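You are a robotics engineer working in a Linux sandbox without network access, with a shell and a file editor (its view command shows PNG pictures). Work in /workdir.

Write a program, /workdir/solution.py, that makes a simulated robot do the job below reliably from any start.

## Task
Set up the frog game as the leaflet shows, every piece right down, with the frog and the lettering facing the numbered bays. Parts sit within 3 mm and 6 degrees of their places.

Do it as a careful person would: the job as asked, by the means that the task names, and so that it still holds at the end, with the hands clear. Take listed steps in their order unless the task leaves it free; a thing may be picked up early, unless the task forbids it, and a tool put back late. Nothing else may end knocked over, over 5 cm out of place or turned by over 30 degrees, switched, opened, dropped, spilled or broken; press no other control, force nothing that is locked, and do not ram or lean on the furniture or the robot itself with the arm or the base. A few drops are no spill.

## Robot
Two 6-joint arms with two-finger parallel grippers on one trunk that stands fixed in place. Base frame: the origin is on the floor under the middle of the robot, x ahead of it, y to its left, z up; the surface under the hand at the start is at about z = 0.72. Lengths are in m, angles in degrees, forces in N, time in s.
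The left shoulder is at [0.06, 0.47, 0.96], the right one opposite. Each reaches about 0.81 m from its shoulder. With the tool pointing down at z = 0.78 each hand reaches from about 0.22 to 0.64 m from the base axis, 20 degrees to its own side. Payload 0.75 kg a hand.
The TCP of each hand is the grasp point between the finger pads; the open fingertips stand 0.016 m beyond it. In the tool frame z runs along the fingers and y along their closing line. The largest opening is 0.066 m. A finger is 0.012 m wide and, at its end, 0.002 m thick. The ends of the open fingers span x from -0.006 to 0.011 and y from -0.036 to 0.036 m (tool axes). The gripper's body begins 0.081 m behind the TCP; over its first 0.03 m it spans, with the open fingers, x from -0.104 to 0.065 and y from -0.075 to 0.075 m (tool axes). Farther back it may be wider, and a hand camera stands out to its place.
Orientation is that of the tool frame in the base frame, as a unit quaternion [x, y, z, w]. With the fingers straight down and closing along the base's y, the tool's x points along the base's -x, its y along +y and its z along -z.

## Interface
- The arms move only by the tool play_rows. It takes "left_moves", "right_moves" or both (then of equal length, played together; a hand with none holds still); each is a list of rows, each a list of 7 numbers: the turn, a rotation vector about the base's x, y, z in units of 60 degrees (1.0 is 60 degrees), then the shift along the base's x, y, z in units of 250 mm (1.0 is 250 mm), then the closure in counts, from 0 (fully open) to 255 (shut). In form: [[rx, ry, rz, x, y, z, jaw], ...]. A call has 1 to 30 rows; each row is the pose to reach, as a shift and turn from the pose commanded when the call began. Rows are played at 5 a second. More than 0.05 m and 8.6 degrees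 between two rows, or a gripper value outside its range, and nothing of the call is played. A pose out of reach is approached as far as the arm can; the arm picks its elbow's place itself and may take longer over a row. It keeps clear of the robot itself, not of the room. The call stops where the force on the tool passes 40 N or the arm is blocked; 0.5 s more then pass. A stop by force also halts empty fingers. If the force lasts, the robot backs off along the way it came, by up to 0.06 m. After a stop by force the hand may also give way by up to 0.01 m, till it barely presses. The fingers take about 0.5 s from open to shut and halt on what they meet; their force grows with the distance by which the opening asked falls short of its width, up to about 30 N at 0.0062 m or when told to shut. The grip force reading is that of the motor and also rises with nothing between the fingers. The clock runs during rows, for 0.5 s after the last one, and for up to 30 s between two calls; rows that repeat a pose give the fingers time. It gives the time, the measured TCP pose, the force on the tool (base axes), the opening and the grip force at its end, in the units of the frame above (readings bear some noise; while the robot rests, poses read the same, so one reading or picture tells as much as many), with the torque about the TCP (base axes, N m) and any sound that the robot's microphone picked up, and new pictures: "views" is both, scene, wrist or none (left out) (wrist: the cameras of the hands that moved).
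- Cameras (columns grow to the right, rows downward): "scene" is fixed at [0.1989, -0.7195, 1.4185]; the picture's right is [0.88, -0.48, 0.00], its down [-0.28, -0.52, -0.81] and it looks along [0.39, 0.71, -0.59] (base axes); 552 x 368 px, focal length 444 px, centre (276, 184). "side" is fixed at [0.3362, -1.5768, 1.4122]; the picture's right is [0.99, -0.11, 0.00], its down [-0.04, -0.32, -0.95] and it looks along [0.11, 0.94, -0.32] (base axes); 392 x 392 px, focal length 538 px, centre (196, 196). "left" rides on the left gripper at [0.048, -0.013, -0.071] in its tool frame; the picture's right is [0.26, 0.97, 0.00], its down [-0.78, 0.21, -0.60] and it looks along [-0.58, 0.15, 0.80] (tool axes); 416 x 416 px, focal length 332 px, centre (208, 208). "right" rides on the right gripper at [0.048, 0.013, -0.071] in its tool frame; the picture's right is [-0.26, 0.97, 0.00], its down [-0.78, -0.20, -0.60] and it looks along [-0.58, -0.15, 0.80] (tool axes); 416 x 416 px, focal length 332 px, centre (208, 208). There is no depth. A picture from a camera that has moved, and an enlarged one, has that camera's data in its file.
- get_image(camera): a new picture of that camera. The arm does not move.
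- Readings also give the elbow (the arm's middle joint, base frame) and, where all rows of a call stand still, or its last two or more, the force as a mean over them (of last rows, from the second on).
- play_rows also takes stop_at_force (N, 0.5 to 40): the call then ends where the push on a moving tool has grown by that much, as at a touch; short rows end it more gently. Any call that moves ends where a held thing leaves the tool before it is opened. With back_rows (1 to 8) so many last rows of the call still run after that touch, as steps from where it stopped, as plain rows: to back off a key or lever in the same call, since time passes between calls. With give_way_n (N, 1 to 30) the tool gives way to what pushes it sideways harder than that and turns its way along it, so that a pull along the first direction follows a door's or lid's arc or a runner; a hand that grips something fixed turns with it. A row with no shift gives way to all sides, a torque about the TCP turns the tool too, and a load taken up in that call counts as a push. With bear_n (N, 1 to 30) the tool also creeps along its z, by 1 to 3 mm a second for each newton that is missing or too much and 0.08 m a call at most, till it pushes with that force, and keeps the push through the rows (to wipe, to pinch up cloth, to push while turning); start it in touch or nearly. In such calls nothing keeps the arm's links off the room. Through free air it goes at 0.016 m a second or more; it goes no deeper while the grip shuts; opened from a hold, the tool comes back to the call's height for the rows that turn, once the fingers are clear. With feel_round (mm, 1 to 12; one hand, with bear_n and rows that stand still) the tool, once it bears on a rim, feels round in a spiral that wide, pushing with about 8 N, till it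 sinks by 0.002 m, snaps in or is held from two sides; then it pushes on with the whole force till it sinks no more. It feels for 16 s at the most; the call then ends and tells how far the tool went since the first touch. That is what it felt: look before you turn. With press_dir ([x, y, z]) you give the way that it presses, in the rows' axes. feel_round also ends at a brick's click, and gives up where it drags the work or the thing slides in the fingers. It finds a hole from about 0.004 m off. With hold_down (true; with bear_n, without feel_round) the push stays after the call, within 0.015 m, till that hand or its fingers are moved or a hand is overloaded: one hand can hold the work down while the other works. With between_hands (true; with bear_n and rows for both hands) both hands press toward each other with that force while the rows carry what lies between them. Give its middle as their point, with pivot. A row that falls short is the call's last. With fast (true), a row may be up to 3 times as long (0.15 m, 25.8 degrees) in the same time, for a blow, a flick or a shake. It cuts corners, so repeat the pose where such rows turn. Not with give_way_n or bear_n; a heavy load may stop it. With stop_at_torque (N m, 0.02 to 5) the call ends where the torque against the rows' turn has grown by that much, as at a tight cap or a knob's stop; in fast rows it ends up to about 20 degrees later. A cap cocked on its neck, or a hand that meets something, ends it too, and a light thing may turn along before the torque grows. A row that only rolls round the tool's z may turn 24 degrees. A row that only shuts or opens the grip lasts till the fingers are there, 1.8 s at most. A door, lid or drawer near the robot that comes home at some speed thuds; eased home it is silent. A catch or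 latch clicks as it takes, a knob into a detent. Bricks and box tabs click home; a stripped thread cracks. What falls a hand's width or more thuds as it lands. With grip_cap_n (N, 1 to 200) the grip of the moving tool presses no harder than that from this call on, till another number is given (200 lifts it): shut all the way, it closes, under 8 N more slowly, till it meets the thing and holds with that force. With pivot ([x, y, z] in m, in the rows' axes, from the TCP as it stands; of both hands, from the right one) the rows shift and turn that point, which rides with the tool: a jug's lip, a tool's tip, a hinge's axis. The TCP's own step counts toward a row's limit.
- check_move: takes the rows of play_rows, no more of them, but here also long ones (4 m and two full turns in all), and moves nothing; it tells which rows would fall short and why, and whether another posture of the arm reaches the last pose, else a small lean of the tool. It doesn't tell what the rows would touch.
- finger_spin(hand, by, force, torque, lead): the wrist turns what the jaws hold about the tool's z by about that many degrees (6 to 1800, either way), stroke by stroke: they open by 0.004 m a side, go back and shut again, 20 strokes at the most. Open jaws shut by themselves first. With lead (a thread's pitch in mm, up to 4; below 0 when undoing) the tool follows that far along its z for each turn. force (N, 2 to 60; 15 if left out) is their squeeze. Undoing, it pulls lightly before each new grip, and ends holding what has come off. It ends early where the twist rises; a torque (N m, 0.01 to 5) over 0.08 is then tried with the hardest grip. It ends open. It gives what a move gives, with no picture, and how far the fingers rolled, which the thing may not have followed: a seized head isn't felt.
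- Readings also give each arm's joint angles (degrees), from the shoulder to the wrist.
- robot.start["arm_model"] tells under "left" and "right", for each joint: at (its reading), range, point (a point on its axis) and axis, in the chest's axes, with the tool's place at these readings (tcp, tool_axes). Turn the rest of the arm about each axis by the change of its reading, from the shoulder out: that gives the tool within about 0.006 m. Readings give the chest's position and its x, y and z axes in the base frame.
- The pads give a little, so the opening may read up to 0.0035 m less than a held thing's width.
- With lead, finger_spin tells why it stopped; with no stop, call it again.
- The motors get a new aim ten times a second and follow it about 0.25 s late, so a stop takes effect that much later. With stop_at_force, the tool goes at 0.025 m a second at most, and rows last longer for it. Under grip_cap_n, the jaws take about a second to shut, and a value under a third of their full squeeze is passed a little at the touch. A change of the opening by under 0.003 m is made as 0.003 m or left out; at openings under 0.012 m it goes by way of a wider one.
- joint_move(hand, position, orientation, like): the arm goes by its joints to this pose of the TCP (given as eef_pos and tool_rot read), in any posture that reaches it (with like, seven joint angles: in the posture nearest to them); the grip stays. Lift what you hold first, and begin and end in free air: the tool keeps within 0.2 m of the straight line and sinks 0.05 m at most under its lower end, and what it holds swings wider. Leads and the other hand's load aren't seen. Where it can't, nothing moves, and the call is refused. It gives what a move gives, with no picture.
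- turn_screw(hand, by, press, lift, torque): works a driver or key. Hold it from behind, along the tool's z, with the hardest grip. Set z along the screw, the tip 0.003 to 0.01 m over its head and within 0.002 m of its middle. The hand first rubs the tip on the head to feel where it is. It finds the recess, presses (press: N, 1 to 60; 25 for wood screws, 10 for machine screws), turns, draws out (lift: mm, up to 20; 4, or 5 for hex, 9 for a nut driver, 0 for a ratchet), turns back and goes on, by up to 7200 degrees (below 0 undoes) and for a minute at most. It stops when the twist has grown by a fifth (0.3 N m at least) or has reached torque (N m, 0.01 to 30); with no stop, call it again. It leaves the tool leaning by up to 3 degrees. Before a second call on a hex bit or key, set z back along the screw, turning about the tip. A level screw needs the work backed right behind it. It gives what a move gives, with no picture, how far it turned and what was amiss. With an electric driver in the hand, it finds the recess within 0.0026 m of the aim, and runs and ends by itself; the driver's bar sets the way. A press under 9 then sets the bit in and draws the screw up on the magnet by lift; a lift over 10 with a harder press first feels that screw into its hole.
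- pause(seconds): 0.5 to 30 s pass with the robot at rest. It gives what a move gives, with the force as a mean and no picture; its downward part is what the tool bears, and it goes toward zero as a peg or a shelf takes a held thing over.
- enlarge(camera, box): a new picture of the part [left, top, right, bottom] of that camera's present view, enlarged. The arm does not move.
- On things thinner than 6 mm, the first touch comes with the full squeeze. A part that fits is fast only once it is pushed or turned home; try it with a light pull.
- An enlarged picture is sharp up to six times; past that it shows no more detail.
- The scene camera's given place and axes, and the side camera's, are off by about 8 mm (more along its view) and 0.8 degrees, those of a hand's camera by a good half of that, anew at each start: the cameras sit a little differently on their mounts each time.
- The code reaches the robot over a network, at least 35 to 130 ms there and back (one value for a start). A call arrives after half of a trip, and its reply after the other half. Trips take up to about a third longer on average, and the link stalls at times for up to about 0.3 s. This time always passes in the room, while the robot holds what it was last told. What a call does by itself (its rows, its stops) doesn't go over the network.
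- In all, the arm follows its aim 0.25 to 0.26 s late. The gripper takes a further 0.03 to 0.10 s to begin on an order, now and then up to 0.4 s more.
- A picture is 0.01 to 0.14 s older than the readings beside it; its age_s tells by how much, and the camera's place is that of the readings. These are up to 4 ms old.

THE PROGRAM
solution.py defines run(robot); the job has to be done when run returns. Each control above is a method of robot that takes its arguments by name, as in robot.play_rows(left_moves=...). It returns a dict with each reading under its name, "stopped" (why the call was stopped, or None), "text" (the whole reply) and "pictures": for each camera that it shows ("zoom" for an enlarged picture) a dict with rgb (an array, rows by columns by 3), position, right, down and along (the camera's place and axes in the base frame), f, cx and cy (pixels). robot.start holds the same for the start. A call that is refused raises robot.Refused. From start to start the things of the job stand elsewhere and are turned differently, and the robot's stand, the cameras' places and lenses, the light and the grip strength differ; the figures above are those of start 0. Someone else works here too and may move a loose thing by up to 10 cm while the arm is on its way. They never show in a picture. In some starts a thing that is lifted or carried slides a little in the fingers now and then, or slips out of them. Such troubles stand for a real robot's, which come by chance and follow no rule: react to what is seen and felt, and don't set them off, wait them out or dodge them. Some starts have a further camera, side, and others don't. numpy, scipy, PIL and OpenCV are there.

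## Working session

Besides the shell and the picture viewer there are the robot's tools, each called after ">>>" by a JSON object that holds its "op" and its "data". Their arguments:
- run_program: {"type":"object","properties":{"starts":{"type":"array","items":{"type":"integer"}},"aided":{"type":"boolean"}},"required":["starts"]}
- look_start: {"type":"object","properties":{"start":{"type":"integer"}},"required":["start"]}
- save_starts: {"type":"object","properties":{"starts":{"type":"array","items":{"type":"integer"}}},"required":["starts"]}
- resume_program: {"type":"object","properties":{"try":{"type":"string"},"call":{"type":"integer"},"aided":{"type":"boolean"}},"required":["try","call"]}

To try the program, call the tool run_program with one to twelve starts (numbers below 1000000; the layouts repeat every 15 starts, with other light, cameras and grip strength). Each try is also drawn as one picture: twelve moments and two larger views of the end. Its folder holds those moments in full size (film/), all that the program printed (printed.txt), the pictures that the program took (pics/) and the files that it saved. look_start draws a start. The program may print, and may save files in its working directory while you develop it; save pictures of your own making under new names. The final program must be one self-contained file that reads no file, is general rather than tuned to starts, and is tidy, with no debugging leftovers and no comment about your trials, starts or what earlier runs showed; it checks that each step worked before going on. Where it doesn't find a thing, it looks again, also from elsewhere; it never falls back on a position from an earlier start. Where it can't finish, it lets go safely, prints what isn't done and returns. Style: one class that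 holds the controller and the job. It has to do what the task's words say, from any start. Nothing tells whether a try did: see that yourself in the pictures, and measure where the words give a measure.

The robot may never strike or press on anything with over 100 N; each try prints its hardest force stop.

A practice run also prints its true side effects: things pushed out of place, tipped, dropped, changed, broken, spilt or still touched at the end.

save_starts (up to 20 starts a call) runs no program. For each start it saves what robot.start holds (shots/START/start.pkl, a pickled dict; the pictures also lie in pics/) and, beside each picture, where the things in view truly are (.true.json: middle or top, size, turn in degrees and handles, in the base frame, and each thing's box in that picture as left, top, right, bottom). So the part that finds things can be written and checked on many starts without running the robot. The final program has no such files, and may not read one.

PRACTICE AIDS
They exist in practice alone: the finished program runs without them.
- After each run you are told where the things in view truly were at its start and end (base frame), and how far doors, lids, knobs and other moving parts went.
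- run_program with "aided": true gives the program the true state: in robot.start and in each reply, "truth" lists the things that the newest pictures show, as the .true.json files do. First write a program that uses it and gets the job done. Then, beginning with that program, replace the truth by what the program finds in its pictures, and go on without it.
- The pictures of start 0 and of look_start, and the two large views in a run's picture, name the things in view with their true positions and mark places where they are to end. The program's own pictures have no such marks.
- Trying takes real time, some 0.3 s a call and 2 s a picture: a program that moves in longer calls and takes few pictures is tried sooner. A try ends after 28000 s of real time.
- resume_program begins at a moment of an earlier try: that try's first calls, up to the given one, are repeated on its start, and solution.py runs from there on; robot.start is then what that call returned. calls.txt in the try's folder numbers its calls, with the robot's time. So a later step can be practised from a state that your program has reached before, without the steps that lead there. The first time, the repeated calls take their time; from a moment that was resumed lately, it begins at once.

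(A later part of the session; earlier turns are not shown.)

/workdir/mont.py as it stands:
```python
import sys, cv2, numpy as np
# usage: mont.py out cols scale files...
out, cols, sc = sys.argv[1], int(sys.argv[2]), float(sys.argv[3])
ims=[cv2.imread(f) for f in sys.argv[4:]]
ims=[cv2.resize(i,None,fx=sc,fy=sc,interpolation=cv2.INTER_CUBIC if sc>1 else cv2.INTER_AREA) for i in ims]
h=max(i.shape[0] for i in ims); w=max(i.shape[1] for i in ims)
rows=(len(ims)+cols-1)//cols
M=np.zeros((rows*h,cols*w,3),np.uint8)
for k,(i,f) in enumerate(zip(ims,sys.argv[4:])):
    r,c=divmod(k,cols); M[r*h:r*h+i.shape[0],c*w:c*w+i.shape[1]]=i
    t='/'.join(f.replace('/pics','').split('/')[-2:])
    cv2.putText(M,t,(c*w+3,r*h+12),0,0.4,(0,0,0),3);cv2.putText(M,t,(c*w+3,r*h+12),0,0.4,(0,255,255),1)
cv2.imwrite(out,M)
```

```bash
cd /workdir; head -n 50 runs/004_start0/printed.txt | cut -c1-200; python3 - <<'E'
import pickle
L=pickle.load(open('runs/004_start0/log.pkl','rb'))
print(L[66]['text']);print(L[67]['text']); print(L[67].keys())
for i,r in enumerate(L):
    t=[t for t in r.get('truth',[]) if 'case' in t['name']]
    if t: print(i,r['time'],t[0]['centre'],t[0]['yaw'],list(r['pictures']))
E
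tail -n 15 runs/004_start0/calls.txt | cut -c1-200; ls runs/004_start0/pics | grep png | tr '\n' ' '
```

```text
1 left [0.35 0.4  1.  ] err [-0.3  1.5  2.4] [-0.3  0.9 -0. ] [8.2, -1.5, 2.0] 0.066 None 2.2
time: 2.2
left_eef_pos: [0.3497, 0.4015, 1.0024]
left_tool_rot: [0.0, 1.0, -0.003, -0.008]
left_ft_force: [8.2, -1.5, 2.0]
left_moment: [0.15, 0.31, -0.05]
left_finger_gap: 0.066
left_finger_force: 0.0
left_joint angles: [13.0, -9.9, 0.0, 112.1, 0.5, 78.6, 12.8]
left_elbow: [0.0671, 0.4682, 1.2658]
right_eef_pos: [0.2616, -0.121, 1.0796]
right_tool_rot: [-0.002, 1.0, -0.005, -0.004]
right_ft_force: [-0.7, -2.6, -1.8]
right_moment: [0.15, -0.15, 0.01]
right_finger_gap: 0.066
right_finger_force: 0.0
right_joint angles: [59.9, 9.4, 0.0, 74.2, 0.2, 97.2, 59.7]
right_elbow: [0.114, -0.377, 1.2461]
left joints allow a turn about the tool's z of: [180.0, -160.0]
chest position: [-0.0001, -0.0, 0.9601]
chest axes: [[1.0, 0.0, 0.0], [0.0, 1.0, 0.0], [0.0, 0.0, 1.0]]
2 right [ 0.42 -0.25  0.92] err [-1.3 -1.6  3.3] [0.6 0.1 0. ] [0.6, 1.8, 3.5] 0.066 None 4.4
3 right [ 0.42 -0.25  0.92] err [-1.6 -2.2  2.1] [ 0.5  0.1 -0.1] [-1.4, -0.5, 3.6] 0.04 None 5.6
4 right [ 0.42 -0.25  0.92] err [-1.5 -2.5  1.9] [ 0.4  0.  -0.1] [-0.1, -1.4, 3.9] 0.014 None 6.8
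5 right [ 0.42 -0.25  0.92] err [-1.6 -2.8  1.8] [ 0.4  0.  -0.1] [-0.6, -0.4, 4.0] 0.0 None 8.0
6 right [ 0.44 -0.25  0.85] err [-0.8 -2.   5.1] [ 0.6 -0.2  0.1] [1.2, 1.1, 4.2] 0.066 None 9.7
7 right [ 0.4415 -0.25    0.85  ] err [-2.8 -2.2  2.9] [0.2 0.1 0.4] [-3.2, -0.5, 2.7] 0.066 None 10.7
8 right [ 0.443 -0.25   0.85 ] err [-4.  -3.3  1.6] [0.1 0.2 0.5] [-5.7, -3.7, 3.0] 0.066 None 11.7
9 right [ 0.4445 -0.25    0.85  ] err [-4.8 -2.9  1.1] [0.1 0.3 0.5] [-7.4, -4.9, 2.7] 0.066 None 12.7
10 right [ 0.446 -0.25   0.85 ] err [-5.7 -2.   1. ] [0.1 0.3 0.5] [-6.1, -4.7, 2.0] 0.066 None 13.7
11 right [ 0.4475 -0.25    0.85  ] err [-4.8 -2.4  1.7] [0.1 0.3 0.5] [-6.4, -4.6, 2.4] 0.066 None 14.7
12 right [ 0.449 -0.25   0.85 ] err [-5.1 -3.   1.5] [-0.   0.3  0.5] [-6.1, -4.2, 2.3] 0.066 None 15.7
13 right [ 0.4475 -0.25    0.85  ] err [-3.5 -2.9  1.6] [0.1 0.3 0.5] [-6.1, -3.7, 2.0] 0.066 None 16.7
14 right [ 0.446 -0.25   0.85 ] err [-2.1 -2.   1.9] [0.2 0.3 0.4] [-0.1, -0.4, 0.7] 0.066 None 17.7
15 right [ 0.4445 -0.25    0.85  ] err [-0.7 -2.2  1.7] [0.1 0.2 0.3] [4.1, 2.9, 0.4] 0.066 None 18.7
16 right [ 0.443 -0.25   0.85 ] err [-1.  -2.9  0.2] [0.  0.3 0.3] [4.6, 3.4, -0.3] 0.066 None 19.7
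17 right [ 0.4415 -0.25    0.85  ] err [-1.1 -2.5 -0.6] [0.1 0.4 0.4] [5.4, 3.9, -1.4] 0.066 None 20.7
18 right [ 0.44 -0.25  0.85] err [-1.1 -3.2 -1.8] [0.  0.4 0.4] [5.2, 4.8, -1.8] 0.066 None 21.8
19 right [ 0.4385 -0.25    0.85  ] err [-1.5 -1.9 -2.3] [-0.   0.6  0.5] [6.5, 5.0, -4.3] 0.066 None 22.8
20 right [ 0.437 -0.25   0.85 ] err [-2.  -1.9 -3.6] [0.  0.8 0.4] [7.4, 6.1, -4.8] 0.066 None 23.8
21 right [ 0.4355 -0.25    0.85  ] err [-2.  -2.6 -4.4] [-0.1  0.8  0.4] [8.5, 5.9, -6.5] 0.066 None 24.9
22 right [ 0.434 -0.25   0.85 ] err [-2.2 -1.6 -4.6] [-0.1  0.8  0.6] [8.3, 6.1, -6.3] 0.066 None 25.9
23 right [ 0.4355 -0.25    0.85  ] err [-3.6 -1.8 -4.5] [-0.2  0.8  0.5] [5.1, 4.5, -6.2] 0.066 None 26.9
24 right [ 0.437 -0.25   0.85 ] err [-4.7 -2.7 -4.1] [-0.1  0.8  0.4] [1.9, 2.0, -3.3] 0.066 None 27.9
25 right [ 0.4385 -0.25    0.85  ] err [-5.5 -2.9 -4. ] [-0.3  0.8  0.5] [-3.5, -2.6, -2.4] 0.066 None 28.9
26 right [ 0.44 -0.25  0.85] err [-5.7 -3.3 -3.3] [-0.3  0.8  0.5] [-4.1, -2.3, -1.0] 0.066 None 29.9
27 right [ 0.44   -0.2485  0.85  ] err [-4.8 -4.4 -2.5] [-0.1  0.7  0.4] [-3.8, -3.5, -1.1] 0.066 None 31.0
28 right [ 0.44  -0.247  0.85 ] err [-3.4 -3.9 -0.4] [0.1 0.4 0.5] [-3.8, -5.8, -0.2] 0.066 None 32.0
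29 right [ 0.44   -0.2455  0.85  ] err [-4.1 -4.3 -0.4] [0.  0.4 0.6] [-4.5, -4.9, 0.2] 0.066 None 33.0
30 right [ 0.44  -0.244  0.85 ] err [-4.  -3.7  0.5] [0.2 0.4 0.5] [-3.0, -3.8, 1.1] 0.066 None 34.0
time: 70.3
left_eef_pos: [0.3485, 0.4016, 1.0035]
left_tool_rot: [0.0, 1.0, -0.004, -0.004]
left_ft_force: [0.9, 0.0, -0.2]
left_moment: [-0.03, 0.01, 0.02]
left_finger_gap: 0.066
left_finger_force: 0.1
left_joint angles: [12.9, -10.4, 0.0, 112.5, 0.7, 78.4, 12.8]
left_elbow: [0.064, 0.469, 1.2661]
right_eef_pos: [0.4369, -0.2522, 0.8478]
right_tool_rot: [-0.004, 0.955, 0.003, 0.296]
right_ft_force: [1.8, 2.0, -3.8]
right_moment: [0.25, -0.06, 0.23]
right_finger_gap: 0.066
right_finger_force: 0.0
right_joint angles: [39.3, 15.6, 0.0, 121.7, -56.3, 25.1, 87.2]
right_elbow: [0.1671, -0.3832, 1.2331]
right joints allow a turn about the tool's z of: [90.0, -260.0]
chest position: [-0.0001, -0.0, 0.9601]
chest axes: [[1.0, 0.0, 0.0], [0.0, 1.0, 0.0], [0.0, 0.0, 1.0]]
time: 71.7
left_eef_pos: [0.3485, 0.4016, 1.0035]
left_tool_rot: [0.0, 1.0, -0.004, -0.004]
left_ft_force: [0.8, -0.4, -0.2]
left_moment: [0.02, 0.04, 0.04]
left_finger_gap: 0.066
left_finger_force: 0.1
left_joint angles: [12.9, -10.4, 0.0, 112.5, 0.7, 78.4, 12.8]
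left_elbow: [0.064, 0.469, 1.2661]
right_eef_pos: [0.4457, -0.268, 0.8446]
right_tool_rot: [-0.197, 0.932, 0.07, 0.296]
right_ft_force: [8.3, 4.4, -4.7]
right_moment: [-0.25, 0.2, -0.05]
right_finger_gap: 0.066
right_finger_force: 0.1
right_joint angles: [28.5, 13.5, 0.0, 126.7, -22.3, 4.9, 26.2]
right_elbow: [0.1721, -0.4089, 1.2381]
right hand out of reach, approached as far as the arm can: row 4 (row 4: the arm can't take that pose from this posture; short by 0.005 m and 5.0 degrees)
right joints allow a turn about the tool's z of: [160.0, -210.0]
chest position: [-0.0001, -0.0, 0.9601]
chest axes: [[1.0, 0.0, 0.0], [0.0, 1.0, 0.0], [0.0, 0.0, 1.0]]
dict_keys(['stopped', 'text', 'time', 'left_eef_pos', 'left_tool_rot', 'left_ft_force', 'left_moment', 'left_finger_gap', 'left_finger_force', 'left_joint angles', 'left_elbow', 'right_eef_pos', 'right_tool_rot', 'right_ft_force', 'right_moment', 'right_finger_gap', 'right_finger_force', 'right_joint angles', 'right_elbow', 'right hand out of reach, approached as far as the arm can', "right joints allow a turn about the tool's z of", 'chest position', 'chest axes', 'truth', 'pictures', 'cmd'])
0 0.0 [0.503, 0.09, 0.751] 3.0 ['scene', 'right', 'left', 'side']
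1 2.2 [0.503, 0.09, 0.751] 3.0 ['scene', 'left']
2 4.4 [0.503, 0.09, 0.751] 3.0 ['right']
3 5.6 [0.503, 0.09, 0.751] 3.0 ['right']
4 6.8 [0.503, 0.09, 0.751] 3.0 ['right']
5 8.0 [0.503, 0.09, 0.751] 3.0 ['right']
6 9.7 [0.503, 0.09, 0.751] 3.0 ['scene', 'right']
7 10.7 [0.503, 0.09, 0.751] 3.0 []
8 11.7 [0.503, 0.09, 0.751] 3.0 []
9 12.7 [0.503, 0.09, 0.751] 3.0 []
10 13.7 [0.503, 0.09, 0.751] 3.0 []
11 14.7 [0.503, 0.09, 0.751] 3.0 []
12 15.7 [0.503, 0.09, 0.751] 3.0 []
13 16.7 [0.503, 0.09, 0.751] 3.0 []
14 17.7 [0.503, 0.09, 0.751] 3.0 []
15 18.7 [0.503, 0.09, 0.751] 3.0 []
16 19.7 [0.503, 0.09, 0.751] 3.0 []
17 20.7 [0.503, 0.09, 0.751] 3.0 []
18 21.8 [0.503, 0.09, 0.751] 3.0 []
19 22.8 [0.503, 0.09, 0.751] 3.0 []
20 23.8 [0.503, 0.09, 0.751] 3.0 []
21 24.9 [0.503, 0.09, 0.751] 3.0 []
22 25.9 [0.503, 0.09, 0.751] 3.0 []
23 26.9 [0.503, 0.09, 0.751] 3.0 []
24 27.9 [0.503, 0.09, 0.751] 3.0 []
25 28.9 [0.503, 0.09, 0.751] 3.0 []
26 29.9 [0.503, 0.09, 0.751] 3.0 []
27 31.0 [0.503, 0.09, 0.751] 3.0 []
28 32.0 [0.503, 0.09, 0.751] 3.0 []
29 33.0 [0.503, 0.09, 0.751] 3.0 []
30 34.0 [0.503, 0.09, 0.751] 3.0 []
31 35.0 [0.503, 0.09, 0.751] 3.0 []
32 36.0 [0.503, 0.09, 0.751] 3.0 []
33 37.0 [0.503, 0.09, 0.751] 3.0 []
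34 38.0 [0.503, 0.09, 0.751] 3.0 []
35 39.0 [0.503, 0.09, 0.751] 3.0 []
36 40.1 [0.503, 0.09, 0.751] 3.0 []
37 41.1 [0.503, 0.09, 0.751] 3.0 []
38 42.1 [0.503, 0.09, 0.751] 3.0 []
39 43.1 [0.503, 0.09, 0.751] 3.0 []
40 44.1 [0.503, 0.09, 0.751] 3.0 []
41 45.1 [0.503, 0.09, 0.751] 3.0 []
42 46.1 [0.503, 0.09, 0.751] 3.0 []
43 47.1 [0.503, 0.09, 0.751] 3.0 []
44 48.1 [0.503, 0.09, 0.751] 3.0 []
45 49.1 [0.503, 0.09, 0.751] 3.0 []
46 50.1 [0.503, 0.09, 0.751] 3.0 []
47 51.2 [0.503, 0.09, 0.751] 3.0 []
48 52.2 [0.503, 0.09, 0.751] 3.0 []
49 53.2 [0.503, 0.09, 0.751] 3.0 []
50 54.2 [0.503, 0.09, 0.751] 3.0 []
51 55.2 [0.503, 0.09, 0.751] 3.0 []
52 56.2 [0.503, 0.09, 0.751] 3.0 []
53 57.2 [0.503, 0.09, 0.751] 3.0 []
54 58.2 [0.503, 0.09, 0.751] 3.0 []
55 59.2 [0.503, 0.09, 0.751] 3.0 []
56 60.2 [0.503, 0.09, 0.751] 3.0 []
57 61.2 [0.503, 0.09, 0.751] 3.0 []
58 62.2 [0.503, 0.09, 0.751] 3.0 []
59 63.2 [0.503, 0.09, 0.751] 3.0 []
60 64.3 [0.503, 0.09, 0.751] 3.0 []
61 65.3 [0.503, 0.09, 0.751] 3.0 []
62 66.3 [0.503, 0.09, 0.751] 3.0 []
63 67.3 [0.503, 0.09, 0.751] 3.0 []
64 68.3 [0.503, 0.09, 0.751] 3.0 []
65 69.3 [0.503, 0.09, 0.751] 3.0 []
66 70.3 [0.503, 0.09, 0.751] 3.0 []
67 71.7 [0.503, 0.09, 0.751] 3.0 ['scene', 'right']
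68 73.8 [0.503, 0.09, 0.751] 3.0 ['scene', 'right']
69 75.4 [0.503, 0.09, 0.751] 3.0 ['scene', 'right']
70 76.6 [0.474, 0.105, 0.751] 3.0 ['scene', 'right']
71 78.2 [0.456, 0.113, 0.751] 3.0 ['scene', 'right']
72 80.6 [0.456, 0.113, 0.751] 3.0 ['scene', 'right']
73 83.7 [0.456, 0.113, 0.751] 3.0 ['scene', 'right']
74 86.1 [0.456, 0.113, 0.751] 3.0 ['scene', 'left']
75 87.5 [0.456, 0.113, 0.751] 3.0 ['scene', 'left']
76 89.5 [0.456, 0.113, 0.751] 3.0 ['scene', 'left']
77 92.8 [0.456, 0.113, 0.751] 3.0 ['scene', 'left']
78 95.0 [0.456, 0.113, 0.751] 3.0 ['scene', 'left']
79 96.7 [0.456, 0.113, 0.751] 3.0 ['scene', 'left']
65 69.3 s play_rows
66 70.3 s play_rows
67 71.7 s play_rows
68 73.8 s play_rows
69 75.4 s play_rows
70 76.6 s play_rows
71 78.2 s play_rows
72 80.6 s play_rows
73 83.7 s play_rows
74 86.1 s play_rows
75 87.5 s play_rows
76 89.5 s play_rows
77 92.8 s play_rows
78 95.0 s play_rows
79 96.7 s play_rows
000_left.png 000_right.png 000_scene.png 000_side.png 001_left.png 001_scene.png 002_right.png 003_right.png 004_right.png 005_right.png 007_right.png 007_scene.png 080_right.png 080_scene.png 081_right.png 081_scene.png 082_right.png 082_scene.png 083_right.png 083_scene.png 084_right.png 084_scene.png 085_right.png 085_scene.png 086_right.png 086_scene.png 087_left.png 087_scene.png 088_left.png 088_scene.png 089_left.png 089_scene.png 090_left.png 090_scene.png 091_left.png 091_scene.png 092_left.png 092_scene.png 
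```

```bash
cd /workdir; P=runs/004_start0/pics; python3 mont.py tmp/a.png 4 1 $P/002_right.png $P/004_right.png $P/005_right.png $P/007_right.png $P/081_right.png $P/083_right.png $P/087_left.png $P/088_left.png $P/089_left.png $P/090_left.png $P/091_left.png $P/092_left.png
```

```text
(no output)
```

View /workdir/tmp/a.png

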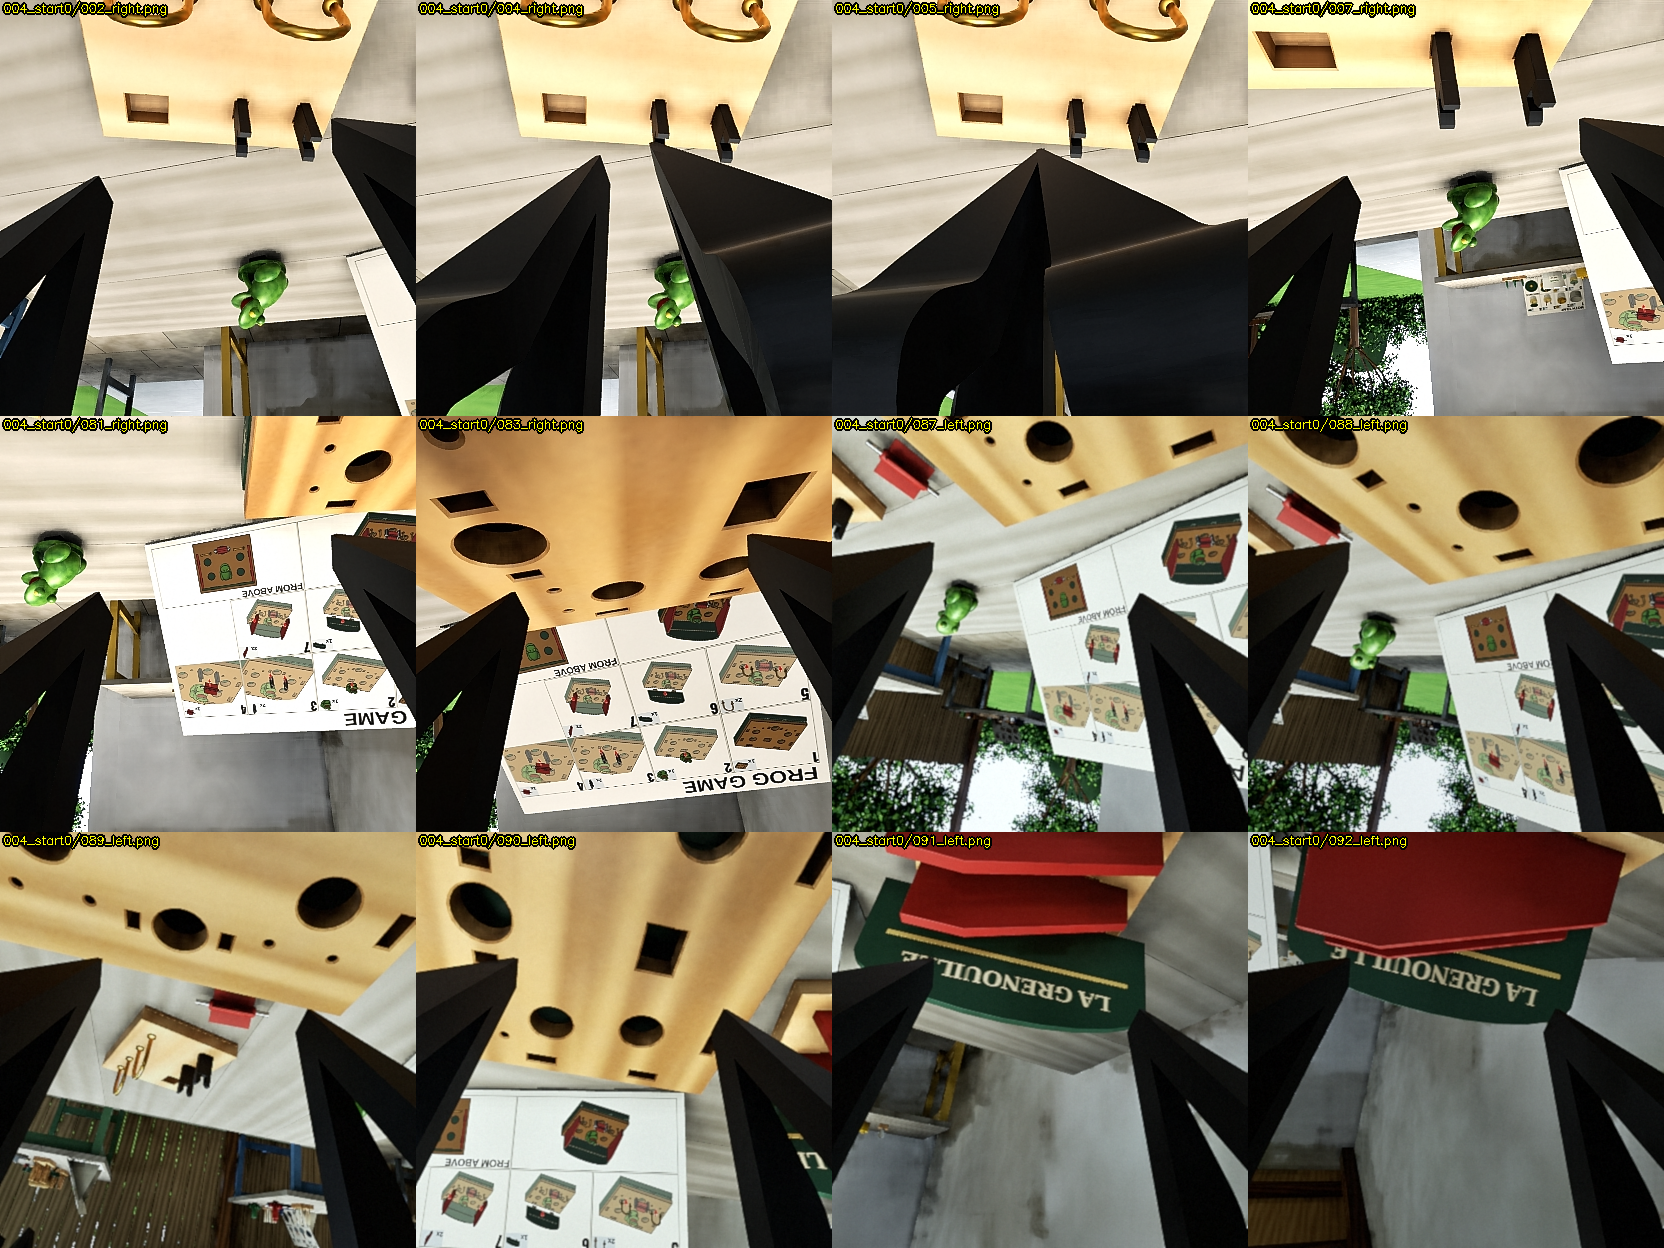

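```bash
cd /workdir
cat > tmp/rect.py <<'E'
import cv2,json,numpy as np
im=cv2.imread('runs/002_start0/pics/006_zoom.png')
src=np.array([[73,163],[520,25],[734,226],[243,419]])/1.5  # back-left, back-right, front-right, front-left
S=5
dst=np.array([[-140,120],[140,120],[140,-120],[-140,-120]],float)
px=np.c_[(dst[:,0]+150)*S,(130-dst[:,1])*S]
H=cv2.getPerspectiveTransform(src.astype('f4')-0.17,px.astype('f4'))
o=cv2.warpPerspective(im,H,(300*S,260*S),flags=cv2.INTER_CUBIC)
g=o[...,2]
n,l,st,c=cv2.connectedComponentsWithStats((g<95).astype('u1'))
for i in range(1,n):
    if 200<st[i,4]<60000: print(((st[i,0]+st[i,2]/2)/S-150).round(1),(130-(st[i,1]+st[i,3]/2)/S).round(1),st[i,2]/S,st[i,3]/S)
cv2.imwrite('tmp/a.png',cv2.resize(o,None,fx=.6,fy=.6))
E
python3 tmp/rect.py
```

```text
-149.5 119.7 1.0 20.6
-12.0 126.5 82.4 7.0
57.7 126.9 57.4 6.2
-127.5 -7.1 45.0 245.8
67.5 106.4 29.0 9.2
-71.6 104.9 29.6 9.0
123.2 62.3 10.4 24.6
-125.9 60.2 10.2 24.8
69.5 47.7 34.2 33.8
-73.8 46.7 33.6 33.0
-2.2 42.3 33.6 24.2
144.3 2.9 11.4 67.0
-81.5 -23.2 33.0 33.6
78.5 -23.3 34.2 33.8
124.0 -29.7 10.0 24.6
-125.7 -29.8 9.8 24.4
-1.7 -68.9 35.8 35.8
-102.3 -60.3 7.8 6.6
-58.8 -60.3 8.0 6.6
56.6 -60.8 6.8 6.4
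101.1 -60.9 7.0 6.2
-32.8 -68.6 9.2 14.4
29.2 -68.6 8.8 14.8
118.3 -124.2 42.2 7.2
```

View /workdir/tmp/a.png

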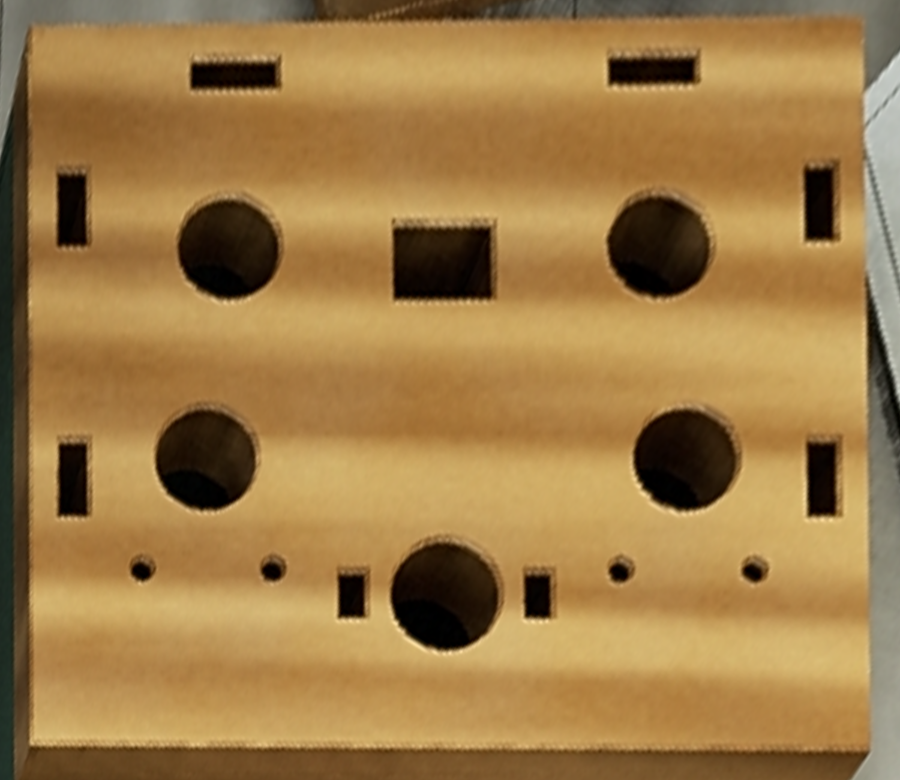

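```bash
cd /workdir; mkdir -p dev; cat > dev/kin.py <<'E'
import pickle, numpy as np
from scipy.spatial.transform import Rotation as Rot
SH={'left':np.array([.06,.47,.96]),'right':np.array([.06,-.47,.96])}
L1,L2,L3,OFF=.3059,.3,.2,np.radians(11.24)
def rz(a): return Rot.from_euler('z',a,degrees=True).as_matrix()
def ry(a): return Rot.from_euler('y',a,degrees=True).as_matrix()
def rx(a): return Rot.from_euler('x',a,degrees=True).as_matrix()
def pose(R=np.eye(3),p=(0,0,0)):
    T=np.eye(4);T[:3,:3]=R;T[:3,3]=p;return T
def fk(h,q):
    s=1 if h=='right' else -1
    A=rz(s*q[0]);e=SH[h]+A@ry(q[1]+np.degrees(OFF))[:,2]*L1
    B=A@ry(q[1]+q[2]);w=e+B[:,2]*L2
    R=B@rz(s*q[3])@ry(q[4])@rz(s*q[5])
    return pose(R,w+R[:,2]*L3)
def ik(h,T):
    s=1 if h=='right' else -1
    w=T[:3,3]-T[:3,2]*L3-SH[h];d=np.linalg.norm(w)
    if d>L1+L2-.004: return None
    q1=np.degrees(np.arctan2(w[1],w[0]))
    up=np.arccos(w[2]/d)-np.arccos((L1**2+d*d-L2**2)/(2*L1*d))
    bend=np.pi-np.arccos((L1**2+L2**2-d*d)/(2*L1*L2))
    q2=np.degrees(up-OFF);q3=np.degrees(bend+OFF)
    M=(rz(q1)@ry(q2+q3)).T@T[:3,:3]
    q=np.array([s*q1,q2,q3,s*np.degrees(np.arctan2(M[1,2],M[0,2])),np.degrees(np.arccos(M[2,2])),s*np.degrees(np.arctan2(M[2,1],-M[2,0]))])
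    if abs(q[3])>120 or not 15<q[4]<122 or abs(q[5])>170 or q[1]>68 or q[2]>170: return None
    return q
def tool(yaw,pitch): return rz(yaw)@ry(180-pitch)
class Ex:
    def __init__(s,robot):
        s.robot=robot;s.log=[robot.start];s.r=robot.start;s.jaw={'left':0,'right':0};s.truth={}
        s.keep(robot.start,'start');s.log.pop(0)
    def keep(s,r,tag):
        r['tag']=tag;s.log.append(r)
        if 'left_eef_pos' in r: s.r=r
        return r
    def T(s,h): return pose(Rot.from_quat(s.r[h+'_tool_rot']).as_matrix(),s.r[h+'_eef_pos'])
    def jm(s,h,T):
        q=ik(h,T)
        try: r=s.robot.joint_move(hand=h,position=list(T[:3,3]),orientation=list(Rot.from_matrix(T[:3,:3]).as_quat()),like=list(np.insert(q,2,0)))
        except s.robot.Refused as e: print('refused',e);return None
        r['cmd']=(h,T);s.keep(r,'jm')
        if r['stopped']:print(r['stopped'])
        return r
    def shift(s,h,d,jaw=None,n=None,hold=1,rv=(0,0,0),**k):
        if jaw is not None:s.jaw[h]=jaw
        d=np.array(d,float);rv=np.array(rv,float);n=n or int(max(np.linalg.norm(d)/.015,np.linalg.norm(rv)/6))+1
        r=s.robot.play_rows(**{h+'_moves':[list(rv/60*min(i,n)/n)+list(d*4*min(i,n)/n)+[s.jaw[h]] for i in range(1,n+hold+1)]},**k)
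        r['shift']=(h,d)
        return s.keep(r,'shift')
    def pic(s,c,tag=''): return s.keep(s.robot.get_image(camera=c),tag)
    def zoom(s,c,p,z,tag='',cam=None):
        P=cam or s.robot.start['pictures'][c];d=np.array(p)-P['position'];H,W=P['rgb'].shape[:2]
        u=P['cx']+P['f']*d@P['right']/(d@P['along']);v=P['cy']+P['f']*d@P['down']/(d@P['along'])
        w,h=W/z/2,H/z/2;u=np.clip(u,w,W-w);v=np.clip(v,h,H-h)
        return s.keep(s.robot.enlarge(camera=c,box=[u-w,v-h,u+w,v+h]),tag)
    def save(s): pickle.dump(s.log,open('log.pkl','wb'))
E
cat > dev/e2.py <<'E'
def run(robot):
    x=Ex(robot)
    try: go(x,robot)
    finally: x.save()
def go(x,robot):
    tr=robot.start['truth']
    c=[t for t in tr if 'case' in t['name']][0];C=pose(rz(c['yaw']),c['centre'][:2]+[.782])
    park={h:fk(h,[-35,-15,95,0,90,0]) for h in SH}
    for h in SH: print(x.jm(h,park[h])['text'] if h=='left' else x.jm(h,park[h])['time'])
    r=x.pic('scene');print(r.keys(),r['text'])
    x.zoom('scene',C[:3,3],2.3,'case')
    for a in(-.07,.07):
        for b in(-.06,.06): x.zoom('scene',(C@[a,b,0,1])[:3],5,'tile')
    rng=np.random.default_rng(1)
    for h in SH:
        n=0
        while n<30:
            R=rz(rng.uniform(0,360));R=R@ry(rng.uniform(0,50))@R.T@tool(rng.uniform(-180,180),0)
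            al=R@[-.58,.15 if h=='left' else -.15,.8];dn=R@[-.78,.2 if h=='left' else -.2,-.6];v=al-.3*dn;v/=np.linalg.norm(v)
            if v[2]>-.7: continue
            p=C[:3,3]+[*rng.uniform(-.04,.04,2),0]-v*rng.uniform(.2,.33)-R@[.048,0,-.071]
            T=pose(R,p)
            if p[2]<.92 or ik(h,T) is None or (T@[.1,0,-.1,1])[0]>.62: continue
            if x.jm(h,T): n+=1;x.pic(h,'view')
        for d in [(.003,0,0)]*3+[(-.003,0,0)]*4+[(0,.003,0)]*3+[(0,-.003,0)]*4+[(0,0,.003)]*3+[(0,0,-.003)]*4:
            x.shift(h,d,views='wrist')
        x.jm(h,park[h])
E
cat dev/kin.py dev/e2.py > solution.py; python3 - <<'E'
import sys;sys.path.insert(0,'dev')
from kin import *
L=pickle.load(open('runs/004_start0/log.pkl','rb'))
for r in L[::9]:
    for h in SH:
        q=np.delete(r[h+'_joint angles'],2);T=fk(h,q)
        print(((T[:3,3]-r[h+'_eef_pos'])*1000).round(1),(Rot.from_matrix(T[:3,:3]).inv()*Rot.from_quat(r[h+'_tool_rot'])).as_rotvec(degrees=True).round(1),end='  ')
    print()
E
```

```text
[ 0.   0.1 -0.2] [ 0.  -0.1  0. ]  [-0.   0.1  0.2] [-0.  -0.1 -0. ]  
[-0.1 -0.2 -0.5] [ 0.1 -0.1 -0.1]  [0.1 0.2 0.1] [-0.   0.   0.2]  
[-0.2 -0.2 -0.1] [ 0.  -0.  -0.1]  [ 0.  -0.  -0.3] [-0.  -0.2 -0. ]  
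[ 0.   0.3 -0.3] [ 0.1 -0.1  0. ]  [-0.1  0.1 -0.2] [ 0.1 -0.   0.2]  
[ 0.3  0.2 -0.2] [ 0.1 -0.   0. ]  [-0.2 -0.1 -0.8] [-0.1 -0.1  0. ]  
[ 0.3  0.1 -0.4] [-0.  -0.2  0. ]  [-0.2 -0.1 -0.6] [-0.  -0.1  0. ]  
[ 0.1 -0.2 -0.1] [-0.1 -0.1  0. ]  [-0.2 -0.3 -0.4] [-0.  -0.1 -0. ]  
[-0.4 -0.  -0.4] [-0.1 -0.2  0. ]  [ 0.1 -0.7 -0.5] [-0.1 -0.1  0. ]  
[-0.1 -0.1 -0.6] [-0.  -0.1 -0.1]  [-0.   0.1 -0.4] [ 0.1 -0.1  0. ]  
```

>>> {"op": "run_program", "data": {"starts": [4,1,11], "aided": true}}

```text
start 4: the program ran to its end; ended at 185 s after 172 calls; force stops 0; side effects: none; picture: runs/005_start4/film.png
truly, at the start (base frame, m): frog game case middle [0.385, 0.062, 0.751], turned 177.0 degrees; back board middle [0.576, 0.388, 0.795], turned -97.0 degrees; side board middle [0.522, 0.395, 0.778], turned -97.0 degrees; side board middle [0.467, 0.402, 0.778], turned -97.0 degrees; brass hoop middle [0.449, -0.135, 0.763], turned -98.0 degrees; mill post middle [0.531, -0.121, 0.758], turned -98.0 degrees; brass hoop middle [0.437, -0.225, 0.763], turned -98.0 degrees; mill post middle [0.525, -0.171, 0.758], turned -98.0 degrees; mill wheel middle [0.647, -0.213, 0.735], turned 112.0 degrees; iron frog middle [0.57, -0.329, 0.765], turned -75.0 degrees; board rack middle [0.522, 0.395, 0.731], turned -97.0 degrees; fittings block middle [0.487, -0.186, 0.731], turned -98.0 degrees; leaflet middle [0.796, 0.188, 0.853], turned -81.0 degrees
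truly, at the end (base frame, m): frog game case middle [0.385, 0.062, 0.751], turned 177.0 degrees; back board middle [0.576, 0.388, 0.795], turned -97.0 degrees; side board middle [0.522, 0.395, 0.778], turned -97.0 degrees; side board middle [0.467, 0.402, 0.778], turned -97.0 degrees; brass hoop middle [0.449, -0.135, 0.763], turned -98.0 degrees; mill post middle [0.531, -0.121, 0.758], turned -98.0 degrees; brass hoop middle [0.437, -0.225, 0.763], turned -98.0 degrees; mill post middle [0.525, -0.171, 0.758], turned -98.0 degrees; mill wheel middle [0.647, -0.213, 0.735], turned 112.0 degrees; iron frog middle [0.57, -0.329, 0.765], turned -75.0 degrees
time: 2.1
left_eef_pos: [0.3172, 0.6486, 1.1145]
left_tool_rot: [-0.3, 0.951, 0.024, 0.076]
left_ft_force: [7.8, 4.9, 4.1]
left_moment: [0.1, -0.19, 0.0]
left_finger_gap: 0.066
left_finger_force: 0.1
left_joint angles: [-34.7, -14.0, 0.0, 95.2, -0.1, 89.8, 0.2]
left_elbow: [0.0481, 0.462, 1.2651]
right_eef_pos: [0.3257, -0.1338, 1.0281]
right_tool_rot: [-0.002, 1.0, -0.006, -0.006]
right_ft_force: [-3.7, -3.4, -3.1]
right_moment: [0.19, -0.17, 0.03]
right_finger_gap: 0.066
right_finger_force: 0.0
right_joint angles: [51.6, 14.4, 0.0, 77.1, 0.1, 89.5, 51.4]
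right_elbow: [0.142, -0.3661, 1.236]
chest position: [0.0001, -0.0001, 0.9601]
chest axes: [[1.0, 0.0001, 0.0], [-0.0001, 1.0, 0.0], [0.0, 0.0, 1.0]]
4.6
dict_keys(['stopped', 'text', 'taken', 'truth', 'pictures', 'tag']) taken

start 1: the program ran to its end; ended at 207 s after 172 calls; force stops 0; side effects: none; picture: runs/005_start1/film.png
truly, at the start (base frame, m): frog game case middle [0.47, -0.042, 0.751], turned 80.0 degrees; back board middle [0.716, 0.306, 0.795], turned -79.0 degrees; side board middle [0.662, 0.295, 0.778], turned -79.0 degrees; side board middle [0.608, 0.284, 0.778], turned -79.0 degrees; brass hoop middle [0.514, -0.284, 0.763], turned -100.0 degrees; mill post middle [0.597, -0.274, 0.758], turned -100.0 degrees; brass hoop middle [0.498, -0.373, 0.763], turned -100.0 degrees; mill post middle [0.589, -0.323, 0.758], turned -100.0 degrees; mill wheel middle [0.702, -0.284, 0.735], turned 16.0 degrees; iron frog middle [0.405, -0.281, 0.765], turned -14.0 degrees; fittings block middle [0.551, -0.337, 0.731], turned -100.0 degrees
truly, at the end (base frame, m): frog game case middle [0.47, -0.042, 0.751], turned 80.0 degrees; back board middle [0.716, 0.306, 0.795], turned -79.0 degrees; side board middle [0.662, 0.295, 0.778], turned -79.0 degrees; side board middle [0.608, 0.284, 0.778], turned -79.0 degrees; brass hoop middle [0.514, -0.284, 0.763], turned -100.0 degrees; mill post middle [0.597, -0.274, 0.758], turned -100.0 degrees; brass hoop middle [0.498, -0.373, 0.763], turned -100.0 degrees; mill post middle [0.589, -0.323, 0.758], turned -100.0 degrees; mill wheel middle [0.702, -0.284, 0.735], turned 16.0 degrees; iron frog middle [0.405, -0.281, 0.765], turned -14.0 degrees
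time: 2.6
left_eef_pos: [0.3167, 0.6487, 1.1141]
left_tool_rot: [-0.302, 0.95, 0.024, 0.075]
left_ft_force: [8.0, 4.3, 4.3]
left_moment: [0.07, -0.11, -0.01]
left_finger_gap: 0.0661
left_finger_force: 0.0
left_joint angles: [-34.8, -14.0, 0.0, 95.2, -0.1, 89.9, 0.4]
left_elbow: [0.048, 0.4619, 1.265]
right_eef_pos: [0.4268, -0.2906, 1.001]
right_tool_rot: [-0.002, 1.0, -0.003, -0.006]
right_ft_force: [0.3, 0.7, 0.1]
right_moment: [-0.09, -0.07, 0.04]
right_finger_gap: 0.0661
right_finger_force: 0.0
right_joint angles: [26.1, 10.7, 0.0, 87.5, 0.0, 82.7, 25.9]
right_elbow: [0.1631, -0.4201, 1.2438]
chest position: [0.0001, -0.0001, 0.96]
chest axes: [[1.0, 0.0001, 0.0], [-0.0001, 1.0, 0.0], [0.0, 0.0, 1.0]]
4.6
dict_keys(['stopped', 'text', 'taken', 'truth', 'pictures', 'tag']) taken

start 11: the program ran to its end; ended at 202 s after 172 calls; force stops 0; side effects: none; picture: runs/005_start11/film.png
truly, at the start (base frame, m): frog game case middle [0.478, 0.019, 0.751], turned -91.0 degrees; back board middle [0.509, 0.355, 0.795], turned -108.0 degrees; side board middle [0.456, 0.372, 0.778], turned -108.0 degrees; side board middle [0.404, 0.389, 0.778], turned -108.0 degrees; brass hoop middle [0.4, -0.213, 0.763], turned -90.0 degrees; mill post middle [0.48, -0.188, 0.758], turned -90.0 degrees; brass hoop middle [0.4, -0.303, 0.763], turned -90.0 degrees; mill post middle [0.48, -0.238, 0.758], turned -90.0 degrees; mill wheel middle [0.584, -0.241, 0.735], turned -82.0 degrees; iron frog middle [0.766, -0.259, 0.765], turned -116.0 degrees; fittings block middle [0.445, -0.258, 0.731], turned -90.0 degrees
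truly, at the end (base frame, m): frog game case middle [0.478, 0.019, 0.751], turned -91.0 degrees; back board middle [0.509, 0.355, 0.795], turned -108.0 degrees; side board middle [0.456, 0.372, 0.778], turned -108.0 degrees; side board middle [0.404, 0.389, 0.778], turned -108.0 degrees; brass hoop middle [0.4, -0.213, 0.763], turned -90.0 degrees; mill post middle [0.48, -0.188, 0.758], turned -90.0 degrees; brass hoop middle [0.4, -0.303, 0.763], turned -90.0 degrees; mill post middle [0.48, -0.238, 0.758], turned -90.0 degrees; mill wheel middle [0.584, -0.241, 0.735], turned -82.0 degrees; iron frog middle [0.766, -0.259, 0.765], turned -116.0 degrees
time: 2.6
left_eef_pos: [0.316, 0.6489, 1.1157]
left_tool_rot: [-0.297, 0.952, 0.022, 0.074]
left_ft_force: [8.1, 4.9, 6.8]
left_moment: [-0.1, 0.26, 0.01]
left_finger_gap: 0.0659
left_finger_force: 0.1
left_joint angles: [-35.1, -14.0, 0.0, 94.9, 0.2, 90.3, -0.4]
left_elbow: [0.0481, 0.462, 1.266]
right_eef_pos: [0.3623, -0.2073, 1.0249]
right_tool_rot: [-0.002, 1.0, -0.004, -0.005]
right_ft_force: [-1.7, -1.1, -1.3]
right_moment: [0.09, -0.23, -0.03]
right_finger_gap: 0.0659
right_finger_force: 0.0
right_joint angles: [41.0, 8.7, 0.0, 85.7, 0.1, 86.4, 40.7]
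right_elbow: [0.139, -0.4021, 1.2481]
chest position: [-0.0, 0.0002, 0.9601]
chest axes: [[1.0, 0.0001, 0.0], [-0.0001, 1.0, 0.0], [0.0, 0.0, 1.0]]
4.8
dict_keys(['stopped', 'text', 'taken', 'truth', 'pictures', 'tag']) taken
```

```bash
cd /workdir; ls runs; du -sh runs/*; df -h . | tail -1
```

```text
002_start0
004_start0
005_start1
005_start11
005_start4
8.4M	runs/002_start0
36M	runs/004_start0
91M	runs/005_start1
92M	runs/005_start11
88M	runs/005_start4
/dev/vda        252G  1.8G   80G   3% /
```

```bash
cd /workdir; ls runs/005_start4/pics | grep png | head -16 | tr '\n' ' '; python3 - <<'E'
import pickle,cv2,numpy as np
ims=[]
for s in (4,1,11):
    L=pickle.load(open(f'runs/005_start{s}/log.pkl','rb'))
    V=[list(r['pictures'].values())[0]['rgb'] for r in L if r['tag']=='view']
    T=[list(r['pictures'].values())[0]['rgb'] for r in L if r['tag']=='tile']
    t=np.zeros((416,552,3),'u1');t[:368]=T[0]
    ims.append(np.hstack([t,V[3],V[40]]))
cv2.imwrite('tmp/a.png',np.vstack(ims)[...,::-1])
E
```

```text
000_left.png 000_right.png 000_scene.png 000_side.png 003_scene.png 004_zoom.png 005_zoom.png 006_zoom.png 007_zoom.png 008_zoom.png 010_left.png 013_left.png 015_left.png 018_left.png 020_left.png 022_left.png 
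```

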